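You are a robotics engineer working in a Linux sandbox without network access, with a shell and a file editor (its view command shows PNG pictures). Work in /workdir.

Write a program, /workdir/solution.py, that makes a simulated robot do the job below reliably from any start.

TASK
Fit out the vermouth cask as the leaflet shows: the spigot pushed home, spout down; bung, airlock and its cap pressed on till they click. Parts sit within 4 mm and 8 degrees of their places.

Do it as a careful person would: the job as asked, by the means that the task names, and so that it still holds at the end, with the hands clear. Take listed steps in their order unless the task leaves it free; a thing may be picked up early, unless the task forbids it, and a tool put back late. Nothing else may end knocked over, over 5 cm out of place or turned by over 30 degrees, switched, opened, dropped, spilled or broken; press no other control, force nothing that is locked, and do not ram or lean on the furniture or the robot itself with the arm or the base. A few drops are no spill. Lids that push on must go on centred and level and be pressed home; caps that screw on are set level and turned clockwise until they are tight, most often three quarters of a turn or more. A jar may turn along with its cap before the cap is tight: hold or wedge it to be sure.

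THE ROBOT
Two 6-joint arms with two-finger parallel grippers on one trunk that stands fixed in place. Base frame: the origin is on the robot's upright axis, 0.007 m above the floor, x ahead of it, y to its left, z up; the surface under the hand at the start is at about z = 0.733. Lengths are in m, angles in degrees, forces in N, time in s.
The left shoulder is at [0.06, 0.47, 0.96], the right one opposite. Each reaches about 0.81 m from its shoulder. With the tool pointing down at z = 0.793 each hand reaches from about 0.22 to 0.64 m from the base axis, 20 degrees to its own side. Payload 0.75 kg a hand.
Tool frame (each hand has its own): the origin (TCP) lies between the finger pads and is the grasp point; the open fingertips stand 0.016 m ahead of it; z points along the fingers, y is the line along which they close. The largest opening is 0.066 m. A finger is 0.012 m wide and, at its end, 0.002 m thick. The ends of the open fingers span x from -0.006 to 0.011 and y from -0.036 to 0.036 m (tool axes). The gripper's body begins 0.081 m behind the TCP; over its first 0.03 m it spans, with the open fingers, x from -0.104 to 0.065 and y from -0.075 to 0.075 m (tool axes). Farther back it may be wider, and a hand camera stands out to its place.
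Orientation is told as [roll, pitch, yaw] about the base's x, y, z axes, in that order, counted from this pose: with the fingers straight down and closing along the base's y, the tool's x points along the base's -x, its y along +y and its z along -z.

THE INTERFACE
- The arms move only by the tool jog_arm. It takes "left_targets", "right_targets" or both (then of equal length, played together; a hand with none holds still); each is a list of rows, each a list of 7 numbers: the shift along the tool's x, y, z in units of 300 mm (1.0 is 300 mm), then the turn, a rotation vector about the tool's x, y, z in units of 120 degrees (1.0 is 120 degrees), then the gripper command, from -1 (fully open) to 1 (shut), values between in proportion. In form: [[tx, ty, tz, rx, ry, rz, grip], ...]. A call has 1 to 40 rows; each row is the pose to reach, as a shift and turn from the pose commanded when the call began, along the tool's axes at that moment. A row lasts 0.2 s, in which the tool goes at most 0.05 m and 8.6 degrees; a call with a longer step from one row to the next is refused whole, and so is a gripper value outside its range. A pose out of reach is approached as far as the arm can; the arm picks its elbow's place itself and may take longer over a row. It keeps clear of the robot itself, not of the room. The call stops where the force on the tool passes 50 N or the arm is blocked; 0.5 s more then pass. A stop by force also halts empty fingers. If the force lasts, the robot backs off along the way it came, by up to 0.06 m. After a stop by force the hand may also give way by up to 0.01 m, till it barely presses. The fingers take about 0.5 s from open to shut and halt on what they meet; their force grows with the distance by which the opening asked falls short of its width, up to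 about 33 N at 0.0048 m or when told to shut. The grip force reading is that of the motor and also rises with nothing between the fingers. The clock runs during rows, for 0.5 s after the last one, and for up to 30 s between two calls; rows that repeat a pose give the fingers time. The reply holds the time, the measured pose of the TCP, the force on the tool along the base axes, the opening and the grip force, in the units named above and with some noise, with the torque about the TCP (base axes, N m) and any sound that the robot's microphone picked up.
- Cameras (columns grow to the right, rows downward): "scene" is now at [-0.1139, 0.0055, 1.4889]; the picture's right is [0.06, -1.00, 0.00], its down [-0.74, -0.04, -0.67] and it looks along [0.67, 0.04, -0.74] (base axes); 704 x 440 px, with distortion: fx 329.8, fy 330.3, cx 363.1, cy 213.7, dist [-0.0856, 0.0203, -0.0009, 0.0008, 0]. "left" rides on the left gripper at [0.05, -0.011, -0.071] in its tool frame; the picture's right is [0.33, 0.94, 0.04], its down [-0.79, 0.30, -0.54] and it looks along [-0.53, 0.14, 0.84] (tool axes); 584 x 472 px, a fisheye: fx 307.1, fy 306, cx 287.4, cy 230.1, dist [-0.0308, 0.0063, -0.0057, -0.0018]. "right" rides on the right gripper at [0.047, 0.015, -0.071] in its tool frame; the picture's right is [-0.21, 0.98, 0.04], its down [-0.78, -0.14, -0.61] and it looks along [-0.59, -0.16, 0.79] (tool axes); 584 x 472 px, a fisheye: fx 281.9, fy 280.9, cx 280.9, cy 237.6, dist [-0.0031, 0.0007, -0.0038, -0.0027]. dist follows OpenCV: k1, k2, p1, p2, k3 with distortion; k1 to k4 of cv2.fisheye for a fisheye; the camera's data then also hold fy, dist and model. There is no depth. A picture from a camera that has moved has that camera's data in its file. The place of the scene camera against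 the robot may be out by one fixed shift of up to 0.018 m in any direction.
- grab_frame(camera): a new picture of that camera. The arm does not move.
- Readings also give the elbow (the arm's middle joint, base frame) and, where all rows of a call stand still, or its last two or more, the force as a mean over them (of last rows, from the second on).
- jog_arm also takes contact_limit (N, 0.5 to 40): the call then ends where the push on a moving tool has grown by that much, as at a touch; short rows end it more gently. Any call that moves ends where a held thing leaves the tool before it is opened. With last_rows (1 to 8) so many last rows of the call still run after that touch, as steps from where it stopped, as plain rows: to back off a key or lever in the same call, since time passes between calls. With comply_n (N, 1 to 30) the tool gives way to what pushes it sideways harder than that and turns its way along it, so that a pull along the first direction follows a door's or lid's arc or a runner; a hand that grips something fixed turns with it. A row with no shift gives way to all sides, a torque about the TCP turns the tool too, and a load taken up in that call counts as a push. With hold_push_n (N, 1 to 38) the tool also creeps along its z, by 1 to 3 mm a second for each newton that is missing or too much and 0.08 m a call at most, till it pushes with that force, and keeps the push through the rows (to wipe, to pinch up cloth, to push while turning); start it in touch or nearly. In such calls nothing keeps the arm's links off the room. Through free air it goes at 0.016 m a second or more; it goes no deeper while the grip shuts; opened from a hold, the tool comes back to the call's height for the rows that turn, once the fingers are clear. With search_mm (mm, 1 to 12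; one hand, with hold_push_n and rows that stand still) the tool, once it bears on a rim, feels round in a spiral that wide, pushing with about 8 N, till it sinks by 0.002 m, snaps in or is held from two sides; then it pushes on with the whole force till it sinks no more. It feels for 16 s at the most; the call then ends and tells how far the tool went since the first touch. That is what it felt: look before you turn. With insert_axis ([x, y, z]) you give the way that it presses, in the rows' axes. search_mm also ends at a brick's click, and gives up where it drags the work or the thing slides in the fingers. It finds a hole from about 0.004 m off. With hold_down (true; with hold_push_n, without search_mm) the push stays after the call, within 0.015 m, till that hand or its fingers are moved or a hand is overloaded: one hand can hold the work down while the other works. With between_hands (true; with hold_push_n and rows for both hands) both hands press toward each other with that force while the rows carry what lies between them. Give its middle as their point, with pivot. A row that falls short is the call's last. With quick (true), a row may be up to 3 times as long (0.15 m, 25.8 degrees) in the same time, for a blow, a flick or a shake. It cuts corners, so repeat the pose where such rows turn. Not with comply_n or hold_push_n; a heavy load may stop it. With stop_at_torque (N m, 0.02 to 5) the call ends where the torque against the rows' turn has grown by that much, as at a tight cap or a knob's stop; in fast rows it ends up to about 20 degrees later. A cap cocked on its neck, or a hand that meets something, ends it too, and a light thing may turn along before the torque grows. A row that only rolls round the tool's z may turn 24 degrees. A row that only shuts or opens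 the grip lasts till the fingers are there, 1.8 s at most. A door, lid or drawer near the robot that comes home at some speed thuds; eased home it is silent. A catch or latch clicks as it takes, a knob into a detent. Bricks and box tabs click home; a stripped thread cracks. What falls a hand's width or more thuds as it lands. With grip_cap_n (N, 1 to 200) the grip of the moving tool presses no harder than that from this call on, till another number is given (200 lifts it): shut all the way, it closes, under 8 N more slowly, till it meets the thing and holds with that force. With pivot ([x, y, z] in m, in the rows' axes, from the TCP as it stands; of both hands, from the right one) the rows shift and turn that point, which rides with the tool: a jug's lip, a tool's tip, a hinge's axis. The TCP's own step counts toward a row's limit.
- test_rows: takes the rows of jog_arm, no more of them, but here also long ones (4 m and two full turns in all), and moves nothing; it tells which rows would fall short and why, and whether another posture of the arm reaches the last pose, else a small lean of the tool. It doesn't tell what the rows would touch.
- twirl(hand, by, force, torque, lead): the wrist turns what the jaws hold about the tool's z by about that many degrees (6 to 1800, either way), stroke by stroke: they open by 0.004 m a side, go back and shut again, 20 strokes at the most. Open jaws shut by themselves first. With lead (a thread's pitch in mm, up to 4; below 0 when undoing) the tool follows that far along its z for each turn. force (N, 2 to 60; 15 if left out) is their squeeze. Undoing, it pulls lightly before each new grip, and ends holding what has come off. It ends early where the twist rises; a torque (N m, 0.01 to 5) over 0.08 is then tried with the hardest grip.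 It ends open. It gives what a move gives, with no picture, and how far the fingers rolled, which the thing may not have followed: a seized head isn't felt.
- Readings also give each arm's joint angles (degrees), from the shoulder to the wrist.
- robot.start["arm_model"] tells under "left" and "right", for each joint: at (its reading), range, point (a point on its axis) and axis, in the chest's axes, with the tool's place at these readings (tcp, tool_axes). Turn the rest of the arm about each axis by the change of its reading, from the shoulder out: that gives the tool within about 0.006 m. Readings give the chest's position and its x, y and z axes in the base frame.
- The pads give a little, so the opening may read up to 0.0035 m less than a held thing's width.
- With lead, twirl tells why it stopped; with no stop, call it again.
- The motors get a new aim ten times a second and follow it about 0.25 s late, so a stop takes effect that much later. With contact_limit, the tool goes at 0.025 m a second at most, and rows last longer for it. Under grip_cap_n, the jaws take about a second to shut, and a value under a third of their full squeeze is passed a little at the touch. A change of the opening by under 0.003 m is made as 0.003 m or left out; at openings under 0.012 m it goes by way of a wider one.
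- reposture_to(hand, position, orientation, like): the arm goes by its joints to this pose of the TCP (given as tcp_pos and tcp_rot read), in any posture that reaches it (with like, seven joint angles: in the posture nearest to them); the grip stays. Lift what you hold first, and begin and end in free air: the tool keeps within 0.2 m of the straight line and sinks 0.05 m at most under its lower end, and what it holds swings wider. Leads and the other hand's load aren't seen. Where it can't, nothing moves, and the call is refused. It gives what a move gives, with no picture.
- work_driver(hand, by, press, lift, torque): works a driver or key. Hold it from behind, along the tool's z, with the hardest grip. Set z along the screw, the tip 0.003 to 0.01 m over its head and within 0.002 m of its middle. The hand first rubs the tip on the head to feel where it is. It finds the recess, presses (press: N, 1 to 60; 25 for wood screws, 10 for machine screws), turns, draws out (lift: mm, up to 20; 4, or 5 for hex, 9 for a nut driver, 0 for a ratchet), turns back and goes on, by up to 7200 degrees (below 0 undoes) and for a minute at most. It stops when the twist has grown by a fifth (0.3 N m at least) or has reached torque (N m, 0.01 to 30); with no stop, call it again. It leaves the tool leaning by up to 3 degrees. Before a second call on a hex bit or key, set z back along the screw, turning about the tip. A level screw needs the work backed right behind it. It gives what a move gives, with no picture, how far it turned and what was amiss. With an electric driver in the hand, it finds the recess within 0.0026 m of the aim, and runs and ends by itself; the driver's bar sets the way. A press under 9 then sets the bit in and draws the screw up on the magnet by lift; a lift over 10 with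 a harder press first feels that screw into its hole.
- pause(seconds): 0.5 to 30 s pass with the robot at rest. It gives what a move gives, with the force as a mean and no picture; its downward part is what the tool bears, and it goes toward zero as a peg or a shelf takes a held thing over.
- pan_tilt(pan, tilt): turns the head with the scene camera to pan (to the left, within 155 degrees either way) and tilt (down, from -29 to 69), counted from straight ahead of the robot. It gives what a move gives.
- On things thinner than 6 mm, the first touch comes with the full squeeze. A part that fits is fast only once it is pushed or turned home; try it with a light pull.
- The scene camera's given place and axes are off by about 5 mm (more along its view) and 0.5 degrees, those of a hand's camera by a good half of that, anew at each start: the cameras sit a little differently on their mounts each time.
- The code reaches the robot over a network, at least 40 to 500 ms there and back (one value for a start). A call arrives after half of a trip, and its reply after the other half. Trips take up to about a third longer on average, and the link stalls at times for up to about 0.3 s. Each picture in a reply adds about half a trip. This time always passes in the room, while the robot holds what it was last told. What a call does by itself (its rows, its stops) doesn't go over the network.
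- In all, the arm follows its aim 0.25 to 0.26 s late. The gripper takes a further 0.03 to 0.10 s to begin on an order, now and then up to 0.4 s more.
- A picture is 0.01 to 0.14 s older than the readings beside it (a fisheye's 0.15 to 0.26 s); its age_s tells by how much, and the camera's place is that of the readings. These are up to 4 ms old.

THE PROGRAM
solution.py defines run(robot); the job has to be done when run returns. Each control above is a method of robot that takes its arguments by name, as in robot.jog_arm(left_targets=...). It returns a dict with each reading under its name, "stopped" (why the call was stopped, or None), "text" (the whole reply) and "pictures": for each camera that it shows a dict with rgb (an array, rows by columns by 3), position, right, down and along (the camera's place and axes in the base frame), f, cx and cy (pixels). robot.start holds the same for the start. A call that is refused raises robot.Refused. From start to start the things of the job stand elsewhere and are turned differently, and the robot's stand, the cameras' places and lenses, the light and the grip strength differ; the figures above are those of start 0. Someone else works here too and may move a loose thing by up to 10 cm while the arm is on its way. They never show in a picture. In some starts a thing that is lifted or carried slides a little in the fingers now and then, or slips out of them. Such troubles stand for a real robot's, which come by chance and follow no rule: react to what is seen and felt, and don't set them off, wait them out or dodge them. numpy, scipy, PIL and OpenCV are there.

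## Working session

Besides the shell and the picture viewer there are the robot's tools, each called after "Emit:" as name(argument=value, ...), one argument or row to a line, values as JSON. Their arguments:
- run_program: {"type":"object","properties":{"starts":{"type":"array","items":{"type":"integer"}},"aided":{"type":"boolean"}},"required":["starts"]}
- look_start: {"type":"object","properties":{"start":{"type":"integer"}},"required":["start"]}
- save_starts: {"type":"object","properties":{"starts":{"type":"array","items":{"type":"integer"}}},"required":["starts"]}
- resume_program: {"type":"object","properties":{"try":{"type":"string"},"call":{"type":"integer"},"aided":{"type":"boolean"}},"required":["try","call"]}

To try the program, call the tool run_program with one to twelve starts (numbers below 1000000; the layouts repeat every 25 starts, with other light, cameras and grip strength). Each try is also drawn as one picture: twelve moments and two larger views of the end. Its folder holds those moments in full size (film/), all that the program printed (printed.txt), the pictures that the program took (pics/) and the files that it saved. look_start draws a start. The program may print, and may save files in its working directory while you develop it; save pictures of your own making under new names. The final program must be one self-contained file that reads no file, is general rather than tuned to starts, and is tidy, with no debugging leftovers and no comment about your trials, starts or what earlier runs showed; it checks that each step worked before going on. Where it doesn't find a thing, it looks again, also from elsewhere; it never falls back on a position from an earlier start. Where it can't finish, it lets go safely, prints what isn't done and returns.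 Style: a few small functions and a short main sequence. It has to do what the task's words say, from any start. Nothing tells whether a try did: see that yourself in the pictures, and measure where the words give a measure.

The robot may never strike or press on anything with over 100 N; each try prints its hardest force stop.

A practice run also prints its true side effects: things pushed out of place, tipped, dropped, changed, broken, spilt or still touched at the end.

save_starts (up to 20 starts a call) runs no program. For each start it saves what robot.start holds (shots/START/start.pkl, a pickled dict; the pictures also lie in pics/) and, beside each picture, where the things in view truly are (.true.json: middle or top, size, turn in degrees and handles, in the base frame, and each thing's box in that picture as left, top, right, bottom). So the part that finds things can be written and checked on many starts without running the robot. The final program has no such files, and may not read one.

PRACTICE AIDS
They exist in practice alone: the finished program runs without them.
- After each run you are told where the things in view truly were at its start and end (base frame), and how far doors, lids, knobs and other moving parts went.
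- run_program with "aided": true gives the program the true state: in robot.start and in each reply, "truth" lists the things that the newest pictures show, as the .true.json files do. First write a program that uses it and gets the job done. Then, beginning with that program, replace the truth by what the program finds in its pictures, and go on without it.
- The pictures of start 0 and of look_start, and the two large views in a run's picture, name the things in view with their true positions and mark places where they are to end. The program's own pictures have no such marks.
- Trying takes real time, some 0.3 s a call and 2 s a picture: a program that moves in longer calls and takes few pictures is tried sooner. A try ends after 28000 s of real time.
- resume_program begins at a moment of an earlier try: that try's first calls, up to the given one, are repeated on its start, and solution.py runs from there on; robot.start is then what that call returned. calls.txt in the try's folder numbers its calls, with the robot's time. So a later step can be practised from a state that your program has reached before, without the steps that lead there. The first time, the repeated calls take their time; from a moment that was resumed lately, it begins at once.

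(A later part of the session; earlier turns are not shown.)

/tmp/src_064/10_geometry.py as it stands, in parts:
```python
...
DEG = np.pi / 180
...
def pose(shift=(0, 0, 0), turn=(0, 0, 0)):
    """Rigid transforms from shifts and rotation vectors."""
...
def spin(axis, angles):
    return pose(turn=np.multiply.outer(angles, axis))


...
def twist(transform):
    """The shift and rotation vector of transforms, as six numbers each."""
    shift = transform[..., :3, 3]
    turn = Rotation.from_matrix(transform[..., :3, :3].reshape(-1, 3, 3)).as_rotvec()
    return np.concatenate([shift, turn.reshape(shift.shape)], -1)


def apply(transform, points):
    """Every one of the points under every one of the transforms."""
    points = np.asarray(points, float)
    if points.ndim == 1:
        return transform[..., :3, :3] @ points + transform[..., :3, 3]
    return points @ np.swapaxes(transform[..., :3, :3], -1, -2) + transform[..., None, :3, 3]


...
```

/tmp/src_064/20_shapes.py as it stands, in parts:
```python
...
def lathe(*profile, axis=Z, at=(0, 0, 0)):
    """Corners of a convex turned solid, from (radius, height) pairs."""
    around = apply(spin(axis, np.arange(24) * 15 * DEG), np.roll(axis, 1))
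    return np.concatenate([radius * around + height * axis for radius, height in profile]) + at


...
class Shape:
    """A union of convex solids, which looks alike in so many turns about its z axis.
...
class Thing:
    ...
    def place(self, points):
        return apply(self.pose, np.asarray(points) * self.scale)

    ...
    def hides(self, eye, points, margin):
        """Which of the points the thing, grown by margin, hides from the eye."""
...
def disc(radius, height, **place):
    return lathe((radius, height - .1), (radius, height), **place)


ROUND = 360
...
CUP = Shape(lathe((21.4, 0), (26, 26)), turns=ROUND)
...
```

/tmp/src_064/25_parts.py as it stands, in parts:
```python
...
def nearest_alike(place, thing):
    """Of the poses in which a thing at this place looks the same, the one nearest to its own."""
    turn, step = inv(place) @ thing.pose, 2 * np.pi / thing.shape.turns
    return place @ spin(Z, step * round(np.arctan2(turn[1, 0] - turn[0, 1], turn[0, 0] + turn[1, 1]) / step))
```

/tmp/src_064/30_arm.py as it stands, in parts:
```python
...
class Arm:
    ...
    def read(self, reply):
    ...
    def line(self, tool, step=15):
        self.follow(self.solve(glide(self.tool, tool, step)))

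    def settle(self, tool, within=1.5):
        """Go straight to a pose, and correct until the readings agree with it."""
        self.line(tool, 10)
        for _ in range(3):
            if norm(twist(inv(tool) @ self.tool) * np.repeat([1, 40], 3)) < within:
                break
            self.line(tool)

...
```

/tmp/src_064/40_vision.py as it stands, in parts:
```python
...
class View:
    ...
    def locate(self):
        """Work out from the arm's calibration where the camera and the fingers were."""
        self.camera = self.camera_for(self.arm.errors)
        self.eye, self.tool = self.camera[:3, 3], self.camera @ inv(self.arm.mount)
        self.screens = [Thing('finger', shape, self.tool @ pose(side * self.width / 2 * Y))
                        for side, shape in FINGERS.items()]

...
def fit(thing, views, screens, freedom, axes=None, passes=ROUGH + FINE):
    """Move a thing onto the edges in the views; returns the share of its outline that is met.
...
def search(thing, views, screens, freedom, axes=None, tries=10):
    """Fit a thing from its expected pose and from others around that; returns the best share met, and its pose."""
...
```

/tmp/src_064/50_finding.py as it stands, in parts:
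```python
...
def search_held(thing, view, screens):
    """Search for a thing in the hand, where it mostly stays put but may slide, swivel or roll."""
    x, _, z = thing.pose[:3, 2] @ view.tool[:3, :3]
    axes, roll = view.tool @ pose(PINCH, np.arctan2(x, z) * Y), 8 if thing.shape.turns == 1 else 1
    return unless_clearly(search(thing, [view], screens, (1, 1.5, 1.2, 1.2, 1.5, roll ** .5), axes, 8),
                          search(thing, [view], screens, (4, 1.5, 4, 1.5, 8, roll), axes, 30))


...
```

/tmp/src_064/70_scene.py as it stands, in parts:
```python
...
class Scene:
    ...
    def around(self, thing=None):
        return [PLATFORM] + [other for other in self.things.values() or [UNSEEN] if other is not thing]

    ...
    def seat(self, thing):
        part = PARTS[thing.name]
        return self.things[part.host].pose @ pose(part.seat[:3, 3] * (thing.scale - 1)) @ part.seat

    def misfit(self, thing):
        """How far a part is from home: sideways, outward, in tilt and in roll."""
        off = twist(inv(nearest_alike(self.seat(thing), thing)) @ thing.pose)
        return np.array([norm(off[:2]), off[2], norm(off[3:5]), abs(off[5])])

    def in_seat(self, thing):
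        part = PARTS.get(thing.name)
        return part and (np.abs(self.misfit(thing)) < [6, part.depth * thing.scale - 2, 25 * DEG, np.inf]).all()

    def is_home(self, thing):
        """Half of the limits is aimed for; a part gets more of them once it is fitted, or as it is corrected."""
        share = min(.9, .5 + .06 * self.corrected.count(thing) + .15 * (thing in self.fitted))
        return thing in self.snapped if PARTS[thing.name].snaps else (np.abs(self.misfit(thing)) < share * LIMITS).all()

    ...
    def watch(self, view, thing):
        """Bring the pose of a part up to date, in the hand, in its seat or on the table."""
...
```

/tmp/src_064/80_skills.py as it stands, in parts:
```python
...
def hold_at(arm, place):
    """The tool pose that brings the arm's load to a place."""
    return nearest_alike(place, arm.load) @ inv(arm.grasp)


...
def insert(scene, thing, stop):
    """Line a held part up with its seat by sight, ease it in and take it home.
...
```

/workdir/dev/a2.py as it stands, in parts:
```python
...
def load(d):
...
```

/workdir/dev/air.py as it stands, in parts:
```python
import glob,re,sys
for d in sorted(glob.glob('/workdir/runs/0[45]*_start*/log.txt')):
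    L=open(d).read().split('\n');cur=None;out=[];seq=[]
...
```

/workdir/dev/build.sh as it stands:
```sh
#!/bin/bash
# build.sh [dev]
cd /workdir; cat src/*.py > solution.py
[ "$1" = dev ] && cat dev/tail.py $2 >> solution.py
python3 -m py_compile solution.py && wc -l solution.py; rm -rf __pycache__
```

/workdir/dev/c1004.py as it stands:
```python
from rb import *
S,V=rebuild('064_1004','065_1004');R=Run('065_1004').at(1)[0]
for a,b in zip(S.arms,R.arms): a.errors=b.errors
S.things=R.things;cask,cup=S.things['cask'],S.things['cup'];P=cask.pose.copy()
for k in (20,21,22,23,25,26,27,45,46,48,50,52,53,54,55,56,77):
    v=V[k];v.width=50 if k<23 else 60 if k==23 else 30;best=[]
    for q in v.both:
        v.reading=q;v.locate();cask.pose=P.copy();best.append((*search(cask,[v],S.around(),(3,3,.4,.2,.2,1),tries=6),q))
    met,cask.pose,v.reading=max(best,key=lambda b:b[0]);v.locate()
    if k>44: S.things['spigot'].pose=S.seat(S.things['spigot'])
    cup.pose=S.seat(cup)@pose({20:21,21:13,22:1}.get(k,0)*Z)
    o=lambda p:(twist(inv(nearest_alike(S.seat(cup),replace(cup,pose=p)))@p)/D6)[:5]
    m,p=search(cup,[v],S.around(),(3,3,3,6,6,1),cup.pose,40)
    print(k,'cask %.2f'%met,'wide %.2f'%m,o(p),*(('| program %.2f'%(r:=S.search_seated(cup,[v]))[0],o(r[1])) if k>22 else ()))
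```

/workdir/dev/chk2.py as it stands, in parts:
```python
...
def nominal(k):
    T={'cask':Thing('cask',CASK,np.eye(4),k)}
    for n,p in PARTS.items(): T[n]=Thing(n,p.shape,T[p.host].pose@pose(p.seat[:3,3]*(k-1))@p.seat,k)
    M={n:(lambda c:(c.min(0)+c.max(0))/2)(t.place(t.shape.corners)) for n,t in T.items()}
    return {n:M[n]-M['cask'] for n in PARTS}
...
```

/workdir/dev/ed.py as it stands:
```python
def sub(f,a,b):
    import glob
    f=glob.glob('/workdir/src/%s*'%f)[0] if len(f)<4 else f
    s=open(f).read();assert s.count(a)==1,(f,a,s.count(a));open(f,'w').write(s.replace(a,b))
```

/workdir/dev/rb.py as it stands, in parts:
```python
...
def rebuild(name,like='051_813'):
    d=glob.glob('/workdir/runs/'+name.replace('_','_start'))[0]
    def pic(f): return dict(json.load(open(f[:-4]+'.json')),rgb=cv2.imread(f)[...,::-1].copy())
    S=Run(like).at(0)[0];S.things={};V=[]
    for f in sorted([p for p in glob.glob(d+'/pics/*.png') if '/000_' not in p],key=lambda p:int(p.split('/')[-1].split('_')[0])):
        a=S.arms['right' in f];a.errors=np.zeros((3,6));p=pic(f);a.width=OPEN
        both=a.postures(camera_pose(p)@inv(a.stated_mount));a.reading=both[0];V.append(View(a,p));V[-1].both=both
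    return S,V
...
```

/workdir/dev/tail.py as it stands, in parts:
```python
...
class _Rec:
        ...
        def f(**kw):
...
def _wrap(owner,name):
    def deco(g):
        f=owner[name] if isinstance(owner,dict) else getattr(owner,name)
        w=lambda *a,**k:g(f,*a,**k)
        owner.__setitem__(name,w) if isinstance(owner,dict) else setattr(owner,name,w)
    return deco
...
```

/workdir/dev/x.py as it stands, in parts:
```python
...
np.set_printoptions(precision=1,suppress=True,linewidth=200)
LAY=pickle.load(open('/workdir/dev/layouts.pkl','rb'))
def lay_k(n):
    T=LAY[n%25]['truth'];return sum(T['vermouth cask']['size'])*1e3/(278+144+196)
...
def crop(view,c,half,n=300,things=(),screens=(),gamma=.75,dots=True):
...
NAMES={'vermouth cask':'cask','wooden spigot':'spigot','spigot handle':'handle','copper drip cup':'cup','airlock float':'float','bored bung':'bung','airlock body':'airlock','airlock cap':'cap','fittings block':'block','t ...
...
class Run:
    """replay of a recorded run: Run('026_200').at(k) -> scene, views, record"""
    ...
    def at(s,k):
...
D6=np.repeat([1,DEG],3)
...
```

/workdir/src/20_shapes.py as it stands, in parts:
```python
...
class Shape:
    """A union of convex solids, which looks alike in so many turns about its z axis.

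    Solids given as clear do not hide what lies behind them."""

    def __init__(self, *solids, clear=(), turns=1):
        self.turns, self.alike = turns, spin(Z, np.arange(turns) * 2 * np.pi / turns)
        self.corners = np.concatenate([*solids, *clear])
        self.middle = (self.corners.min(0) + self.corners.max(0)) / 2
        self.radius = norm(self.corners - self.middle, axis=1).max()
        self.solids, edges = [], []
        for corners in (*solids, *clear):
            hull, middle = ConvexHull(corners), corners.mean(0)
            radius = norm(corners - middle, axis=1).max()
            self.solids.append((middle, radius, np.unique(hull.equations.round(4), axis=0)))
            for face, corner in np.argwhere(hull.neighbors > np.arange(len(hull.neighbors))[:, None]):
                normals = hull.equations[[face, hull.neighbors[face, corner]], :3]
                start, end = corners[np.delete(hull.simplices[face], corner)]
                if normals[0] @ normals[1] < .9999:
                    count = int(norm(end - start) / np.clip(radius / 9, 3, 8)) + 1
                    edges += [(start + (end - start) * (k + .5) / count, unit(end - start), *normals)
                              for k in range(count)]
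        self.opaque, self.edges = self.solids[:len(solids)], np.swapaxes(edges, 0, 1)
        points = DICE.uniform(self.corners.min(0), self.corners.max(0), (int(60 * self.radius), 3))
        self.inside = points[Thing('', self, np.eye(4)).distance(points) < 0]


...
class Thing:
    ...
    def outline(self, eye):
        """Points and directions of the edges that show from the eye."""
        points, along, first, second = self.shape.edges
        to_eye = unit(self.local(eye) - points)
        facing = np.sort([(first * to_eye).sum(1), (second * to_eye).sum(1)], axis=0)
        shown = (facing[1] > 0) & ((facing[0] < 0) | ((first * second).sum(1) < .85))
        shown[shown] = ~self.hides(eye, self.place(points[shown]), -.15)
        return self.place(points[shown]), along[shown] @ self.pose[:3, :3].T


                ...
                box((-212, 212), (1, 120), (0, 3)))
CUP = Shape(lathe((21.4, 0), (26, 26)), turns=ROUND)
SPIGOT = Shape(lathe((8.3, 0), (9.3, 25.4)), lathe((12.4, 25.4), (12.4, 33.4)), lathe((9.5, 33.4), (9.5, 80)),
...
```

```bash
cd /workdir/dev; cat dims.py | head -40; cat > /tmp/e4.py <<'EOF'
import sys; sys.path.insert(0,'/workdir/dev')
from ed import sub
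sub('20', '''    Solids given as clear do not hide what lies behind them."""

    def __init__(self, *solids, clear=(), turns=1):
        self.turns, self.alike = turns, spin(Z, np.arange(turns) * 2 * np.pi / turns)
''', '''    Solids given as clear do not hide what lies behind them; mouth is the radius of an opening in the top."""

    def __init__(self, *solids, clear=(), turns=1, mouth=0):
        self.turns, self.alike, self.mouth = turns, spin(Z, np.arange(turns) * 2 * np.pi / turns), mouth
''')
sub('20', '''        shown[shown] = ~self.hides(eye, self.place(points[shown]), -.15)
''', '''        at_top = points + to_eye * (self.shape.corners[:, 2].max() - points[:, 2:]) / np.maximum(to_eye[:, 2:], 1e-6)
        covered = shown & (norm(at_top[:, :2], axis=1) >= self.shape.mouth)
        shown[covered] = ~self.hides(eye, self.place(points[covered]), -.15)
''')
sub('20', "CUP = Shape(lathe((21.4, 0), (26, 26)), turns=ROUND)", "CUP = Shape(lathe((21.4, 0), (26, 26)), clear=[disc(19.5, 2)], turns=ROUND, mouth=24)")
EOF
python /tmp/e4.py; cat > cupv.py <<'EOF'
# collect recorded close views of the cup, with truth
from x import *
out=[]
for d in sorted(glob.glob('/workdir/runs/05[789]_start*'))+sorted(glob.glob('/workdir/runs/04[48]_start*')):
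    n=d.split('/')[-1].replace('start','');R=Run(n)
    for k,r in enumerate(R.rec):
        if r['kind']=='watch' and r['name']=='cup' and r['views'][0]['pic']['truth']:
            S,V,r=R.at(k);t=S.things['cup'];out.append((n,k,'hand' if V[0].arm.load is t else 'seat' if S.in_seat(t) else 'table'))
pickle.dump(out,open('/tmp/cupv.pkl','wb'));import collections;print(collections.Counter(o[2] for o in out))
ims=[]
for mode in('table','hand','seat'):
    for n,k,m in [o for o in out if o[2]==mode][::7][:3]:
        S,V,r=Run(n).at(k);t=S.things['cup'];S.watch(V[0],t);ims.append(crop(V[0],t.middle,38,400,[t]))
cv2.imwrite('/tmp/a.png',np.vstack([np.hstack(ims[i:i+3]) for i in(0,3,6)]))
EOF
python cupv.py
```

```text
from x import *
def mixing(solids):
    I=[];o=0
    for corners in solids:
        hull=ConvexHull(corners);radius=norm(corners-corners.mean(0),axis=1).max()
        for face,corner in np.argwhere(hull.neighbors>np.arange(len(hull.neighbors))[:,None]):
            n=hull.equations[[face,hull.neighbors[face,corner]],:3];a,b=np.delete(hull.simplices[face],corner)
            if n[0]@n[1]<.9999:
                c=int(norm(corners[a]-corners[b])/max(3,radius/9))+1;I+=[(a+o,b+o,(k+.5)/c) for k in range(c)]
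        o+=len(corners)
    I=np.array(I);return I[:,0].astype(int),I[:,1].astype(int),I[:,2:]
from scipy.spatial import cKDTree
def fitdims(build,p,cases,freedom,fixed=(),wins=(4,4,3,2,2,1.5,1.5),sig=2):
    keys=[k for k in p if k not in fixed];K=len(keys)
    for win in wins:
        so,cl=build(**p);S=Shape(*so,clear=cl);a,b,w=mixing([*so,*cl]);tree=cKDTree(S.edges[0])
        dV=np.stack([np.concatenate(sum(map(list,build(**{**p,k:p[k]+1})),[]))-S.corners for k in keys],-1);dP=dV[a]*(1-w[...,None])+dV[b]*w[...,None]
        n=K+7*len(cases);H=np.zeros((n,n));g=np.zeros(n)
        for ci,(t,views,scr) in enumerate(cases):
            t.shape=S;idx=np.r_[:K,K+7*ci:K+7*ci+7]
            for v in views:
                c,sl=scan_edges(t,v,scr,pose(t.pose[:3,3]))
                if not len(c): continue
                P,_=t.outline(v.eye);P=P[v.sees(P,scr)];j=tree.query(t.local(P))[1]
                J=np.c_[np.einsum('ni,nik->nk',sl[:,:3]@t.pose[:3,:3],dP[j]),sl]
                be,he,af=c[:,:-2],c[:,1:-1],c[:,2:];st=he**2/(1+he**2)*he**.25*(he>=np.maximum(be,af));pl=SCAN[1:-1]+np.clip((af-be)/(4*he-2*(be+af)+1e-6),-.5,.5)
                li=st/(1+(pl/win)**2)**2;bb=li.argmax(1);r=np.arange(len(c));W=J.T*li[r,bb]/win**2
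                H[np.ix_(idx,idx)]+=W@J;g[idx]+=W@pl[r,bb]
        pr=np.r_[[sig]*K,np.tile(np.array(freedom)*[1,1,1,DEG,DEG,DEG,1]+1e-7,len(cases))];Hi=inv(H+np.diag(pr**-2.));d=Hi@g
        for k,e in zip(keys,d): p[k]+=e
        for (t,_,_),s in zip(cases,d[K:].reshape(-1,7)): A=pose(t.pose[:3,3]);t.pose=A@pose(s[:3],s[3:6])@inv(A)@t.pose;t.scale*=1+s[6]
    print(' '.join('%s=%.1f%s'%(k,p[k],'?' if s>.3 else '') for k,s in zip(keys,np.sqrt(np.diag(Hi)))))
Counter({'hand': 137, 'table': 52, 'seat': 45})
```

View /tmp/a.png

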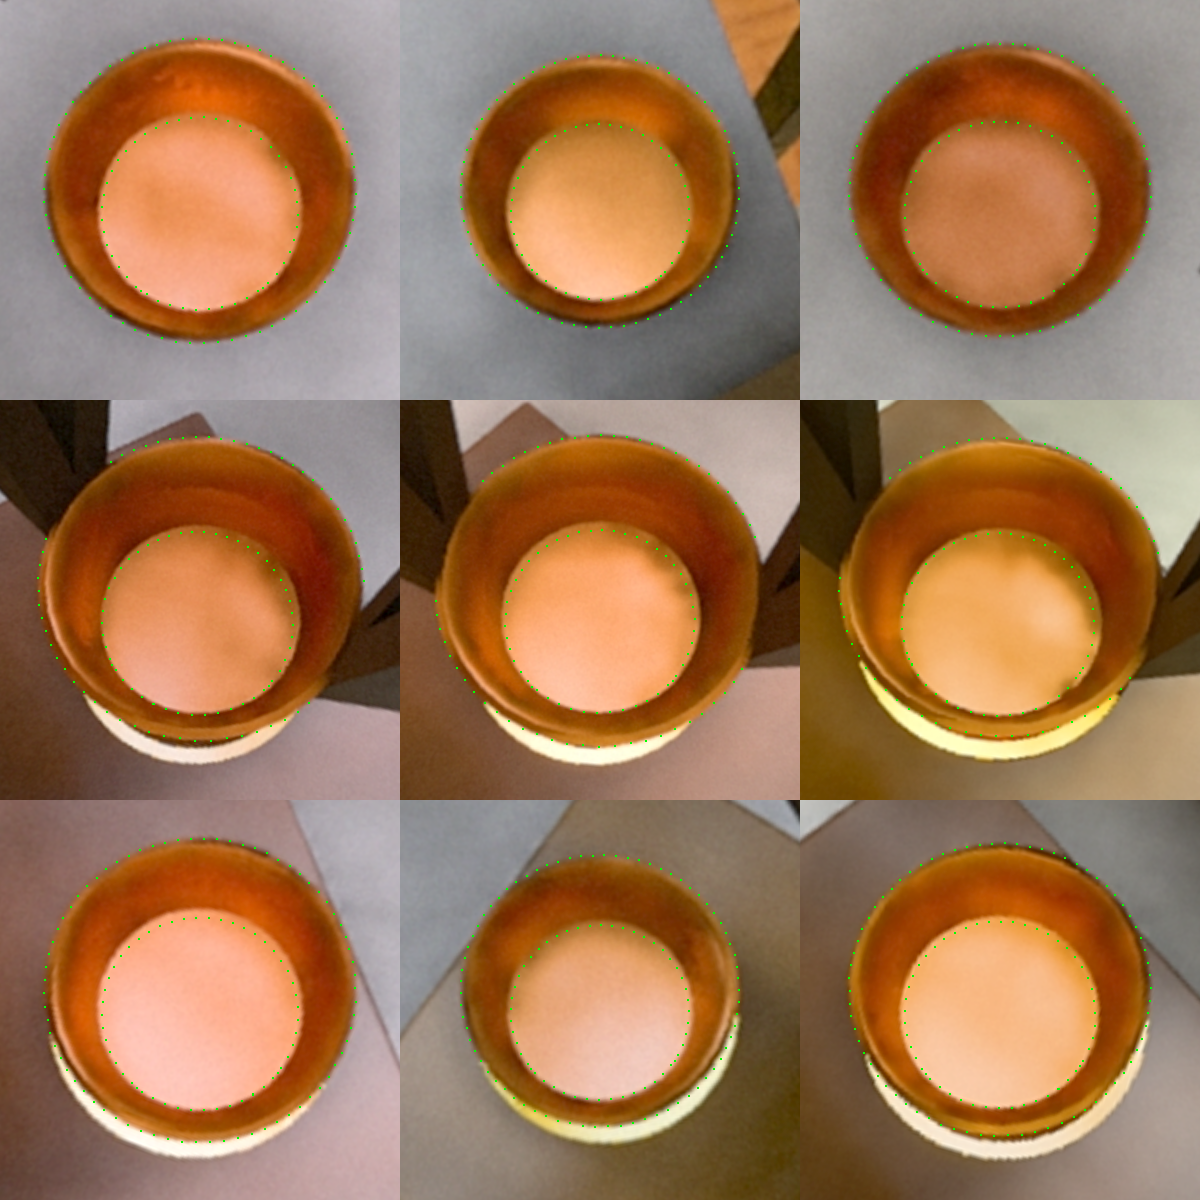

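```bash
cd /workdir/dev; cat > cupd.py <<'EOF'
from x import *
import x
from scipy.optimize import minimize
L=pickle.load(open('/tmp/cupv.pkl','rb'));cases=[];Rs={}
for n,k,m in [o for o in L if o[2]!='hand'][::2]+[o for o in L if o[2]=='seat'][::3]:
    R=Rs.get(n) or Rs.setdefault(n,Run(n));S,V,r=R.at(k);t=S.things['cup']
    z=S.seat(t)[2,3] if m=='seat' else S.things['table'].pose[2,3]
    t.pose=pose((*t.pose[:2,3],z));_,t.pose=search(t,V,[],(3,3,.5,0,0,0));cases.append((t,V,m,z))
print(len(cases))
def shape(p): return Shape(lathe((21.4,0),(p[0],p[1])),clear=[disc(p[2],p[3])],turns=ROUND,mouth=p[0]-2)
def cost(p,rep=False):
    sh=shape(p);out=[]
    for t,V,m,z in cases:
        u=replace(t,shape=sh);out.append((fit(u,V,[],(3,3,1,.3,.3,0),passes=[(0,3),(0,2),(0,1.2)]),u.pose[2,3]-z,m=='seat'))
    o=np.array(out)
    if rep: print(np.round(p,2).tolist(),o[:,0].mean().round(3),'dz table %.2f seat %.2f'%(o[o[:,2]==0,1].mean(),o[o[:,2]==1,1].mean()))
    return -o[:,0].mean()
p=np.array([26,26,19.5,2.]);cost(p,1)
r=minimize(cost,[25.6,25.5,19.8,2],method='Nelder-Mead',options=dict(maxfev=130,initial_simplex=np.array([25.6,25.5,19.8,2])+np.r_[[[0]*4],np.diag([.3,-.8,.3,.8])]));cost(r.x,1)
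EOF
time python cupd.py
```

```text
64
[26.0, 26.0, 19.5, 2.0] 0.483 dz table -0.54 seat 0.10
[25.85, 26.25, 20.01, 4.07] 0.736 dz table -0.42 seat 0.05
real	0m58.146s
user	0m59.479s
sys	0m5.210s
```

```bash
cd /workdir/dev; python -c "
from ed import sub
sub('20','lathe((21.4, 0), (26, 26)), clear=[disc(19.5, 2)]','lathe((21.4, 0), (25.9, 26.2)), clear=[disc(20, 4.1)]')"; python c1004.py; cat > cupe.py <<'EOF'
from x import *
L=pickle.load(open('/tmp/cupv.pkl','rb'));Rs={};OLD=Shape(lathe((21.4,0),(26,26)),turns=ROUND)
for mode in('hand','seat'):
  for sh in(OLD,CUP):
    E=[];T=[];bad=0
    for n,k,m in [o for o in L if o[2]==mode][::2 if mode=='hand' else 1]:
        R=Rs.get(n) or Rs.setdefault(n,Run(n));S,V,r=R.at(k);t=S.things['cup'];t.shape=sh;tr={q['name']:q for q in V[0].picture['truth']}
        if S.misfit(t)[0]>15 or 'vermouth cask' not in tr or 'copper drip cup' not in tr: continue
        S.watch(V[0],t);c=S.things['cask'];cc=c.place(c.shape.corners);mid=c.place((-46,0,97.6))
        E.append(c.pose[:3,:3].T@(t.middle-mid-(np.array(tr['copper drip cup']['centre'])-tr['vermouth cask']['centre'])*1e3));T.append(S.misfit(t)[2]/DEG);bad+=not S.is_home(t)
    E=np.array(E);print(mode,'old' if sh is OLD else 'new',len(E),'mean',E.mean(0),'sd',E.std(0),'max',np.abs(E-E.mean(0)).max(0),'tilt',np.percentile(T,[50,90,100]),'not home',bad)
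EOF
python cupe.py
```

```text
20 cask 0.51 wide 0.62 [-1.8 -0.1 22.7  3.3 -0.3]
21 cask 0.63 wide 0.63 [ 1.6  2.1 15.9  4.7  1.6]
22 cask 0.54 wide 0.63 [2.6 3.3 4.6 2.7 3.1]
23 cask 0.77 wide 0.63 [1.7 2.8 2.7 0.4 2.1] | program 0.59 [ 2.4  3.2 -0.3  1.   0. ]
25 cask 0.56 wide 0.44 [ -4.3  -0.8   1.8 -17.   -2.9] | program 0.37 [ 1.1  2.6 -1.5 -5.7 -4.8]
26 cask 0.78 wide 0.68 [ 4.1  6.1 -1.6  6.  -4.6] | program 0.52 [ 1.5  2.2  0.  -0.   0. ]
27 cask 0.72 wide 0.67 [ 3.9 -3.5  0.3  0.9 -1.8] | program 0.43 [ 0.1  0.  -0.  -0.   0. ]
45 cask 0.65 wide 0.59 [ 1.4  4.1  2.3  7.8 -0. ] | program 0.37 [1.4 0.4 0.  0.2 0.1]
46 cask 0.67 wide 0.62 [0.6 0.8 3.2 1.3 0.4] | program 0.59 [0.6 0.6 2.9 0.3 0. ]
48 cask 0.74 wide 0.61 [ 3.2  4.2 -0.4  5.3 -4.1] | program 0.45 [ 0.2 -0.3  0.  -0.1  0. ]
50 cask 0.68 wide 0.49 [-0.1  0.1  0.4  0.1 -0.2] | program 0.48 [-0.1  0.1  0.  -0.  -0. ]
52 cask 0.58 wide 0.49 [ 0.8  0.5  0.2 -0.6  1.1] | program 0.46 [ 2.1 -0.   0.3  0.3 -0.1]
53 cask 0.71 wide 0.61 [ 2.1  3.6 -0.6  3.8 -2.6] | program 0.48 [-0.5 -2.6 -0.5  0.7  0. ]
54 cask 0.74 wide 0.76 [ 2.5  3.8 -1.   8.1 -4.9] | program 0.70 [ 1.3  2.4 -0.  -0.1  0. ]
55 cask 0.66 wide 0.68 [ 1.7  1.5 -2.4 -5.7  1.1] | program 0.64 [ 2.3  1.9 -0.   0.1  0.5]
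56 cask 0.70 wide 0.68 [ 1.   3.3  1.6  4.6 -1.6] | program 0.62 [ 1.3  2.6 -0.3  0.8  0.6]
77 cask 0.60 wide 0.62 [  4.    4.2   2.2   8.7 -12.7] | program 0.53 [-1.   1.3  0.3 -0.   0.1]
hand old 68 mean [ 0.5  0.3 -0.7] sd [0.9 1.2 1.1] max [2.6 3.5 4.1] tilt [0.3 0.8 1.8] not home 46
hand new 68 mean [ 0.6  0.3 -0.6] sd [0.8 1.1 0.8] max [1.6 3.4 2.5] tilt [0.7 2.  5.2] not home 48
seat old 45 mean [ 0.6  0.3 -0.1] sd [0.7 1.1 0.5] max [1.6 2.4 1.5] tilt [0.1 0.5 1.1] not home 0
seat new 45 mean [0.7 0.3 0.1] sd [0.7 1.1 0.4] max [1.8 2.4 0.9] tilt [0.1 0.2 1.1] not home 0
```

```bash
cd /workdir/dev; cat > cupf.py <<'EOF'
from rb import *
import re
L=pickle.load(open('/tmp/cupv.pkl','rb'));M=[]
for n,k,m in [o for o in L if o[2]=='seat']:
    S,V,r=Run(n).at(k);t=S.things['cup'];S.watch(V[0],t);M.append(S.misfit(t)[0])
print('cup sideways',np.sort(M))
for name in('spigot','handle','float','bung','airlock','cap'):
    A=[]
    for d in glob.glob('/workdir/runs/0[45]*_start*/log.txt'):
        for m in re.finditer(r'watch#\d+ %s seat.*misfit \[(.*?)\]'%name,open(d).read()): A.append(norm(np.array(m.group(1).split(),float)[:2]))
    print(name,len(A),np.percentile(A,[50,90,97,100]))
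# would the in-hand search have caught it, starting from the old (wrong) belief?
S,V=rebuild('064_1004','065_1004');R=Run('065_1004').at(1)[0]
for a,b in zip(S.arms,R.arms): a.errors=b.errors
S.things=R.things;cask,cup=S.things['cask'],S.things['cup'];P=cask.pose.copy()
for k in (20,21,22):
    v=V[k];v.width=50;best=[]
    for q in v.both:
        v.reading=q;v.locate();cask.pose=P.copy();best.append((*search(cask,[v],S.around(),(3,3,.4,.2,.2,1),tries=6),q))
    met,cask.pose,v.reading=max(best,key=lambda b:b[0]);v.locate()
    cup.pose=S.seat(cup)@pose({20:(-2.5,-1.3,21),21:(-.7,-.4,12.3),22:(-.4,.4,.7)}[k])
    m,p=search_held(cup,v,S.around());print(k,round(met,2),twist(inv(P)@cask.pose)/D6,round(m,2),twist(inv(nearest_alike(S.seat(cup),replace(cup,pose=p)))@p)/D6)
EOF
python cupf.py
```

```text
cup sideways [0.2 0.3 0.3 0.3 0.3 0.4 0.5 0.5 0.5 0.5 0.5 0.5 0.5 0.5 0.6 0.6 0.6 0.6 0.7 0.7 0.7 0.7 0.7 0.8 0.8 0.8 0.9 0.9 1.  1.  1.1 1.1 1.1 1.1 1.1 1.2 1.2 1.3 1.3 1.3 1.4 1.4 1.6 1.8 2.7]
spigot 803 [0.8 1.3 1.7 4.9]
handle 229 [0.5 1.1 1.4 2. ]
float 95 [0.9 1.6 2.  2.9]
bung 119 [0.2 0.5 0.8 1.7]
airlock 103 [0.3 0.8 1.3 3.3]
cap 108 [0.3 0.7 0.9 1.7]
20 0.51 [ 0.6  1.2  0.  -0.   0.   0.3] 0.6 [-2.  -0.5 22.1 -0.2  0.3  0.4]
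21 0.61 [ 0.4  0.2  0.   0.   0.  -0.1] 0.53 [-0.6 -0.3 12.3  0.2  0.  -0. ]
22 0.53 [-0.1  0.9  0.   0.   0.   0.4] 0.51 [0.3 0.6 0.6 0.3 0.1 0. ]
```

```bash
cd /workdir/dev; python -c "
from ed import sub
sub('70','LIMITS = np.array([9, 4, 8 * DEG, 7 * DEG])','LIMITS = np.array([4.4, 4, 8 * DEG, 7 * DEG])  # sideways, outward, tilt and roll')"; cat > dep9.py <<'EOF'
from x import *
import io;sys.stdin=io.StringIO('');from chk import nominal
for pre in('048','05[789]','065'):
    A=[]
    for d in sorted(glob.glob('/workdir/runs/%s_start*'%pre)):
        n=d.split('/')[-1].replace('start','');R=Run(n);last=None;lay=int(n.split('_')[1])%25
        for r in R.rec:
            for v in r['views']:
                T={NAMES.get(t['name']):t for t in v['pic']['truth'] or []}
                if {'cask','spigot','handle'}<=set(T): last=T
        if not last: continue
        N=nominal(lay_k(lay));Rz=spin(Z,-(last['cask']['yaw']+90)*DEG);f=lambda m:apply(Rz,(np.array(last[m]['centre'])-last['cask']['centre'])*1e3)-N[m]
        log=open(d+'/log.txt').read();A.append([*f('spigot'),*f('handle'),norm(f('handle')),'width' in log[log.rfind('VISIT'):]])
    A=np.array(A);print(pre,len(A),'mean',A.mean(0),'sd',A.std(0),'max',A[:,6].max().round(1))
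EOF
python dep9.py
```

```text
048 8 mean [ 0.9  0.2 -1.5 -0.3  0.3 -3.2  3.4  1. ] sd [0.5 0.5 0.3 0.6 0.7 0.4 0.4 0. ] max 3.8
05[789] 26 mean [ 0.7  0.1 -1.6 -0.5  0.2 -3.3  3.4  0.1] sd [0.5 0.5 0.4 0.4 0.5 0.3 0.4 0.3] max 3.8
065 2 mean [ 0.6 -0.2 -1.6 -0.7 -0.4 -2.5  2.8  0. ] sd [0.2 0.4 0.1 0.4 1.  0.  0.2 0. ] max 3.1
```

```bash
cd /workdir/dev; cat > badcup.py <<'EOF'
@_wrap(globals(),'push_home')
def _(f,S,a,place):
    if a.load.name=='cup' and a.load not in S.corrected:
        a.line(hold_at(a,place@pose(8*Z)),3);place=place@pose(apply(spin(Z,S.cask_place[0,3]),4.5*X));a.settle(hold_at(a,place@pose(8*Z)));place=place@pose(2.5*Z)
    f(S,a,place)
@_wrap(Scene,'is_home')
def _(f,S,t): return f(S,t) and (t.name!='float' or t in S.corrected)
EOF
./build.sh dev dev/badcup.py
```

```text
1657 solution.py
```

Emit:
run_program(
  starts=[929,930,932,935,939,946],
  aided=true,
)

```text
start 929: the program ran to its end; ended at 1297 s after 677 calls; force stops 0; side effects: none; picture: runs/066_start929/film.png
truly, at the start (base frame, m): vermouth cask middle [0.332, 0.129, 0.832], turned -103.0 degrees; wooden spigot middle [0.258, 0.389, 0.752], turned -171.0 degrees; spigot handle middle [0.593, -0.083, 0.758], turned 102.0 degrees; copper drip cup middle [0.314, -0.15, 0.752], turned -25.0 degrees; airlock float middle [0.263, -0.045, 0.764], turned -17.0 degrees; bored bung middle [0.473, -0.242, 0.752], turned -54.0 degrees; airlock body middle [0.324, -0.266, 0.757], turned 21.0 degrees; airlock cap middle [0.22, 0.311, 0.752], turned -38.0 degrees; tap rest middle [0.338, 0.299, 0.759], turned -136.0 degrees; fittings block middle [0.477, -0.091, 0.75], turned -52.0 degrees; leaflet middle [0.601, 0.286, 0.868], turned -81.0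 degrees
truly, at the end (base frame, m): vermouth cask middle [0.328, 0.124, 0.832], turned -102.0 degrees; wooden spigot middle [0.264, 0.138, 0.806], turned -103.0 degrees; spigot handle middle [0.23, 0.145, 0.828], turned 75.0 degrees; copper drip cup middle [0.231, 0.146, 0.763], turned -152.0 degrees; airlock float middle [0.369, 0.112, 0.974], turned 7.0 degrees; bored bung middle [0.37, 0.115, 0.927], turned -87.0 degrees; airlock body middle [0.37, 0.115, 0.956], turned -111.0 degrees; airlock cap middle [0.37, 0.115, 0.993], turned 59.0 degrees; tap rest middle [0.338, 0.299, 0.759], turned -136.0 degrees; leaflet middle [0.601, 0.286, 0.868], turned -81.0 degrees
Looking again, because the cask is not where it was
Looking again, because the cup does not go in
All parts are fitted.
cupR _ cupL ! casL cupL > cupL > cupL > cupL > ! _ spiL > spiL hanR > hanL bunR > airR > floL > floL floL floL capL > hanL | fitted 7 | real 1745 cpu 312

start 930: the program ran to its end; ended at 1208 s after 569 calls; force stops 0; side effects: none; picture: runs/066_start930/film.png
truly, at the start (base frame, m): vermouth cask middle [0.341, 0.093, 0.843], turned -81.0 degrees; wooden spigot middle [0.382, 0.262, 0.762], turned 20.0 degrees; spigot handle middle [0.557, -0.067, 0.769], turned 95.0 degrees; copper drip cup middle [0.235, 0.372, 0.762], turned 175.0 degrees; airlock float middle [0.299, -0.025, 0.774], turned -167.0 degrees; bored bung middle [0.445, -0.213, 0.762], turned -86.0 degrees; airlock body middle [0.227, -0.156, 0.768], turned 104.0 degrees; airlock cap middle [0.374, -0.153, 0.762], turned 26.0 degrees; fittings block middle [0.483, -0.092, 0.76], turned -81.0 degrees; tap rest middle [0.385, 0.371, 0.769], turned -56.0 degrees
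truly, at the end (base frame, m): vermouth cask middle [0.341, 0.093, 0.843], turned -81.0 degrees; wooden spigot middle [0.277, 0.083, 0.817], turned -81.0 degrees; spigot handle middle [0.243, 0.078, 0.838], turned 98.0 degrees; copper drip cup middle [0.245, 0.076, 0.774], turned -174.0 degrees; airlock float middle [0.386, 0.101, 0.984], turned 115.0 degrees; bored bung middle [0.384, 0.099, 0.937], turned -128.0 degrees; airlock body middle [0.384, 0.099, 0.966], turned -131.0 degrees; airlock cap middle [0.384, 0.099, 1.003], turned 54.0 degrees; tap rest middle [0.385, 0.371, 0.769], turned -56.0 degrees; leaflet middle [0.552, 0.364, 0.878], turned -81.0 degrees
Looking again, because the right hand missed the cup
Looking again, because the right hand missed the cup
All parts are fitted.
cupL > cupR ! cupR ! cupR _ cupR > cupR spiL > spiL hanR > bunR > airR > floL > floL floL floL floL floL capL > hanL | fitted 7 | real 1664 cpu 303

start 932: the program ran to its end; ended at 1185 s after 704 calls; force stops 0; side effects: none; picture: runs/066_start932/film.png
truly, at the start (base frame, m): vermouth cask middle [0.347, 0.111, 0.834], turned -98.0 degrees; wooden spigot middle [0.295, 0.343, 0.744], turned 69.0 degrees; spigot handle middle [0.38, -0.244, 0.751], turned 113.0 degrees; copper drip cup middle [0.253, 0.361, 0.744], turned -138.0 degrees; airlock float middle [0.344, -0.281, 0.757], turned 62.0 degrees; bored bung middle [0.227, -0.215, 0.744], turned -169.0 degrees; airlock body middle [0.42, -0.023, 0.75], turned -42.0 degrees; airlock cap middle [0.321, -0.148, 0.744], turned 80.0 degrees; fittings block middle [0.456, -0.173, 0.742], turned -91.0 degrees; leaflet middle [0.662, 0.213, 0.856], turned -93.0 degrees; tap rest middle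 [0.446, 0.333, 0.752], turned -57.0 degrees
truly, at the end (base frame, m): vermouth cask middle [0.351, 0.108, 0.834], turned -99.0 degrees; wooden spigot middle [0.279, 0.12, 0.805], turned -99.0 degrees; spigot handle middle [0.241, 0.125, 0.829], turned -99.0 degrees; copper drip cup middle [0.241, 0.125, 0.757], turned 97.0 degrees; airlock float middle [0.402, 0.101, 0.992], turned 36.0 degrees; bored bung middle [0.399, 0.101, 0.94], turned 60.0 degrees; airlock body middle [0.399, 0.101, 0.972], turned -107.0 degrees; airlock cap middle [0.399, 0.101, 1.013], turned 142.0 degrees; tap rest middle [0.446, 0.333, 0.752], turned -57.0 degrees
Looking again, because the left hand missed the float
All parts are fitted.
cupL > cupL > cupL > cupL spiL > spiL hanR > bunR > airR > floR > floL floL floL floL floL floL floL floL floL floL floL floL floL floL floL floL floL ! capL > hanL | fitted 7 | real 1704 cpu 251

start 935: the program ran to its end; ended at 1291 s after 545 calls; force stops 1, the hardest at 50 N; side effects: none; picture: runs/066_start935/film.png
truly, at the start (base frame, m): vermouth cask middle [0.492, 0.091, 0.84], turned -89.0 degrees; wooden spigot middle [0.488, 0.351, 0.755], turned -89.0 degrees; spigot handle middle [0.31, -0.222, 0.762], turned -18.0 degrees; copper drip cup middle [0.506, 0.265, 0.755], turned -20.0 degrees; airlock float middle [0.418, -0.108, 0.767], turned -38.0 degrees; bored bung middle [0.334, -0.121, 0.755], turned 137.0 degrees; airlock body middle [0.249, -0.212, 0.761], turned 66.0 degrees; airlock cap middle [0.657, -0.175, 0.755], turned -177.0 degrees; fittings block middle [0.541, -0.211, 0.753], turned -79.0 degrees; tap rest middle [0.61, 0.271, 0.762], turned -115.0 degrees
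truly, at the end (base frame, m): vermouth cask middle [0.49, 0.091, 0.84], turned -89.0 degrees; wooden spigot middle [0.42, 0.09, 0.813], turned -89.0 degrees; spigot handle middle [0.384, 0.089, 0.835], turned -90.0 degrees; copper drip cup middle [0.386, 0.088, 0.767], turned 81.0 degrees; airlock float middle [0.537, 0.091, 0.991], turned -43.0 degrees; bored bung middle [0.536, 0.091, 0.941], turned 162.0 degrees; airlock body middle [0.536, 0.091, 0.971], turned -107.0 degrees; airlock cap middle [0.536, 0.091, 1.011], turned -35.0 degrees
Looking again, because the cask is not where it was
Looking again, because the right hand missed the cap
All parts are fitted.
cupL > cupL > ! _ spiL > spiL hanR > bunL > airR > floL > floL floL floL capR ! capR _ capL > ! hanL | fitted 7 | real 1722 cpu 316

start 939: the program ran to its end; ended at 1447 s after 675 calls; force stops 0; side effects: none; picture: runs/066_start939/film.png
truly, at the start (base frame, m): vermouth cask middle [0.347, 0.046, 0.837], turned 180.0 degrees; wooden spigot middle [0.38, 0.345, 0.756], turned 163.0 degrees; spigot handle middle [0.32, -0.237, 0.763], turned 3.0 degrees; copper drip cup middle [0.273, 0.309, 0.756], turned 9.0 degrees; airlock float middle [0.613, -0.064, 0.768], turned -93.0 degrees; bored bung middle [0.202, -0.276, 0.756], turned -91.0 degrees; airlock body middle [0.498, -0.016, 0.762], turned -50.0 degrees; airlock cap middle [0.295, -0.307, 0.756], turned -60.0 degrees; fittings block middle [0.419, -0.267, 0.782], turned -151.0 degrees; tap rest middle [0.486, 0.225, 0.763], turned -90.0 degrees
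truly, at the end (base frame, m): vermouth cask middle [0.35, 0.048, 0.837], turned 177.0 degrees; wooden spigot middle [0.353, 0.114, 0.811], turned 177.0 degrees; spigot handle middle [0.355, 0.148, 0.832], turned 177.0 degrees; copper drip cup middle [0.354, 0.146, 0.768], turned 96.0 degrees; bored bung middle [0.348, 0.004, 0.933], turned 105.0 degrees; airlock body middle [0.348, 0.004, 0.961], turned -174.0 degrees; airlock cap middle [0.348, 0.004, 0.999], turned 88.0 degrees; fittings block middle [0.419, -0.267, 0.782], turned -151.0 degrees; tap rest middle [0.486, 0.225, 0.763], turned -90.0 degrees
Looking again, because the left hand missed the cup
Looking again, because the cask is not where it was
Looking again, because the left hand missed the float
All parts are fitted.
cupL > cupL > cupL ! cupL > ! _ spiL > spiL hanR _ hanL > hanL bunR > airR > floR > floL floL floR floL floL ! capR > hanL | fitted 7 | real 1903 cpu 361

start 946: the program ran to its end; ended at 2179 s after 946 calls; force stops 0; side effects: none; picture: runs/066_start946/film.png
truly, at the start (base frame, m): vermouth cask middle [0.347, 0.179, 0.841], turned -88.0 degrees; wooden spigot middle [0.368, 0.508, 0.755], turned 7.0 degrees; spigot handle middle [0.573, -0.202, 0.762], turned -164.0 degrees; copper drip cup middle [0.458, 0.318, 0.755], turned 137.0 degrees; airlock float middle [0.376, -0.187, 0.768], turned 104.0 degrees; bored bung middle [0.33, 0.044, 0.755], turned -56.0 degrees; airlock body middle [0.255, -0.14, 0.761], turned -38.0 degrees; airlock cap middle [0.594, 0.071, 0.755], turned -128.0 degrees; fittings block middle [0.481, -0.045, 0.782], turned -110.0 degrees; tap rest middle [0.365, 0.353, 0.763], turned -79.0 degrees; leaflet middle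 [0.628, 0.376, 0.885], turned -81.0 degrees
truly, at the end (base frame, m): vermouth cask middle [0.347, 0.179, 0.841], turned -88.0 degrees; copper drip cup middle [0.244, 0.176, 0.767], turned -67.0 degrees; tap rest middle [0.365, 0.353, 0.763], turned -79.0 degrees; leaflet middle [0.628, 0.376, 0.885], turned -81.0 degrees
Looking again, because the cap is not where it should be
Looking again, because the float is not where it should be
Looking again, because no hand can take the cap to its seat
Looking again, because no hand can take the cap to its seat
Looking again, because no hand can take the cap to its seat
Looking again, because no hand can take the cap to its seat
Looking again, because no hand can take the cap to its seat
Looking again, because no hand can take the cap to its seat
Looking again, because no hand can take the cap to its seat
Looking again, because no hand can take the cap to its seat
Looking again, because no hand can take the cap to its seat
Looking again, because no hand can take the cap to its seat
Not fitted: cap
capL ! cupL > cupL spiL > spiL hanR > bunL > airR > floL > floL ! ! ! ! ! ! ! ! ! ! ! | fitted 5 | real 3407 cpu 1504
```

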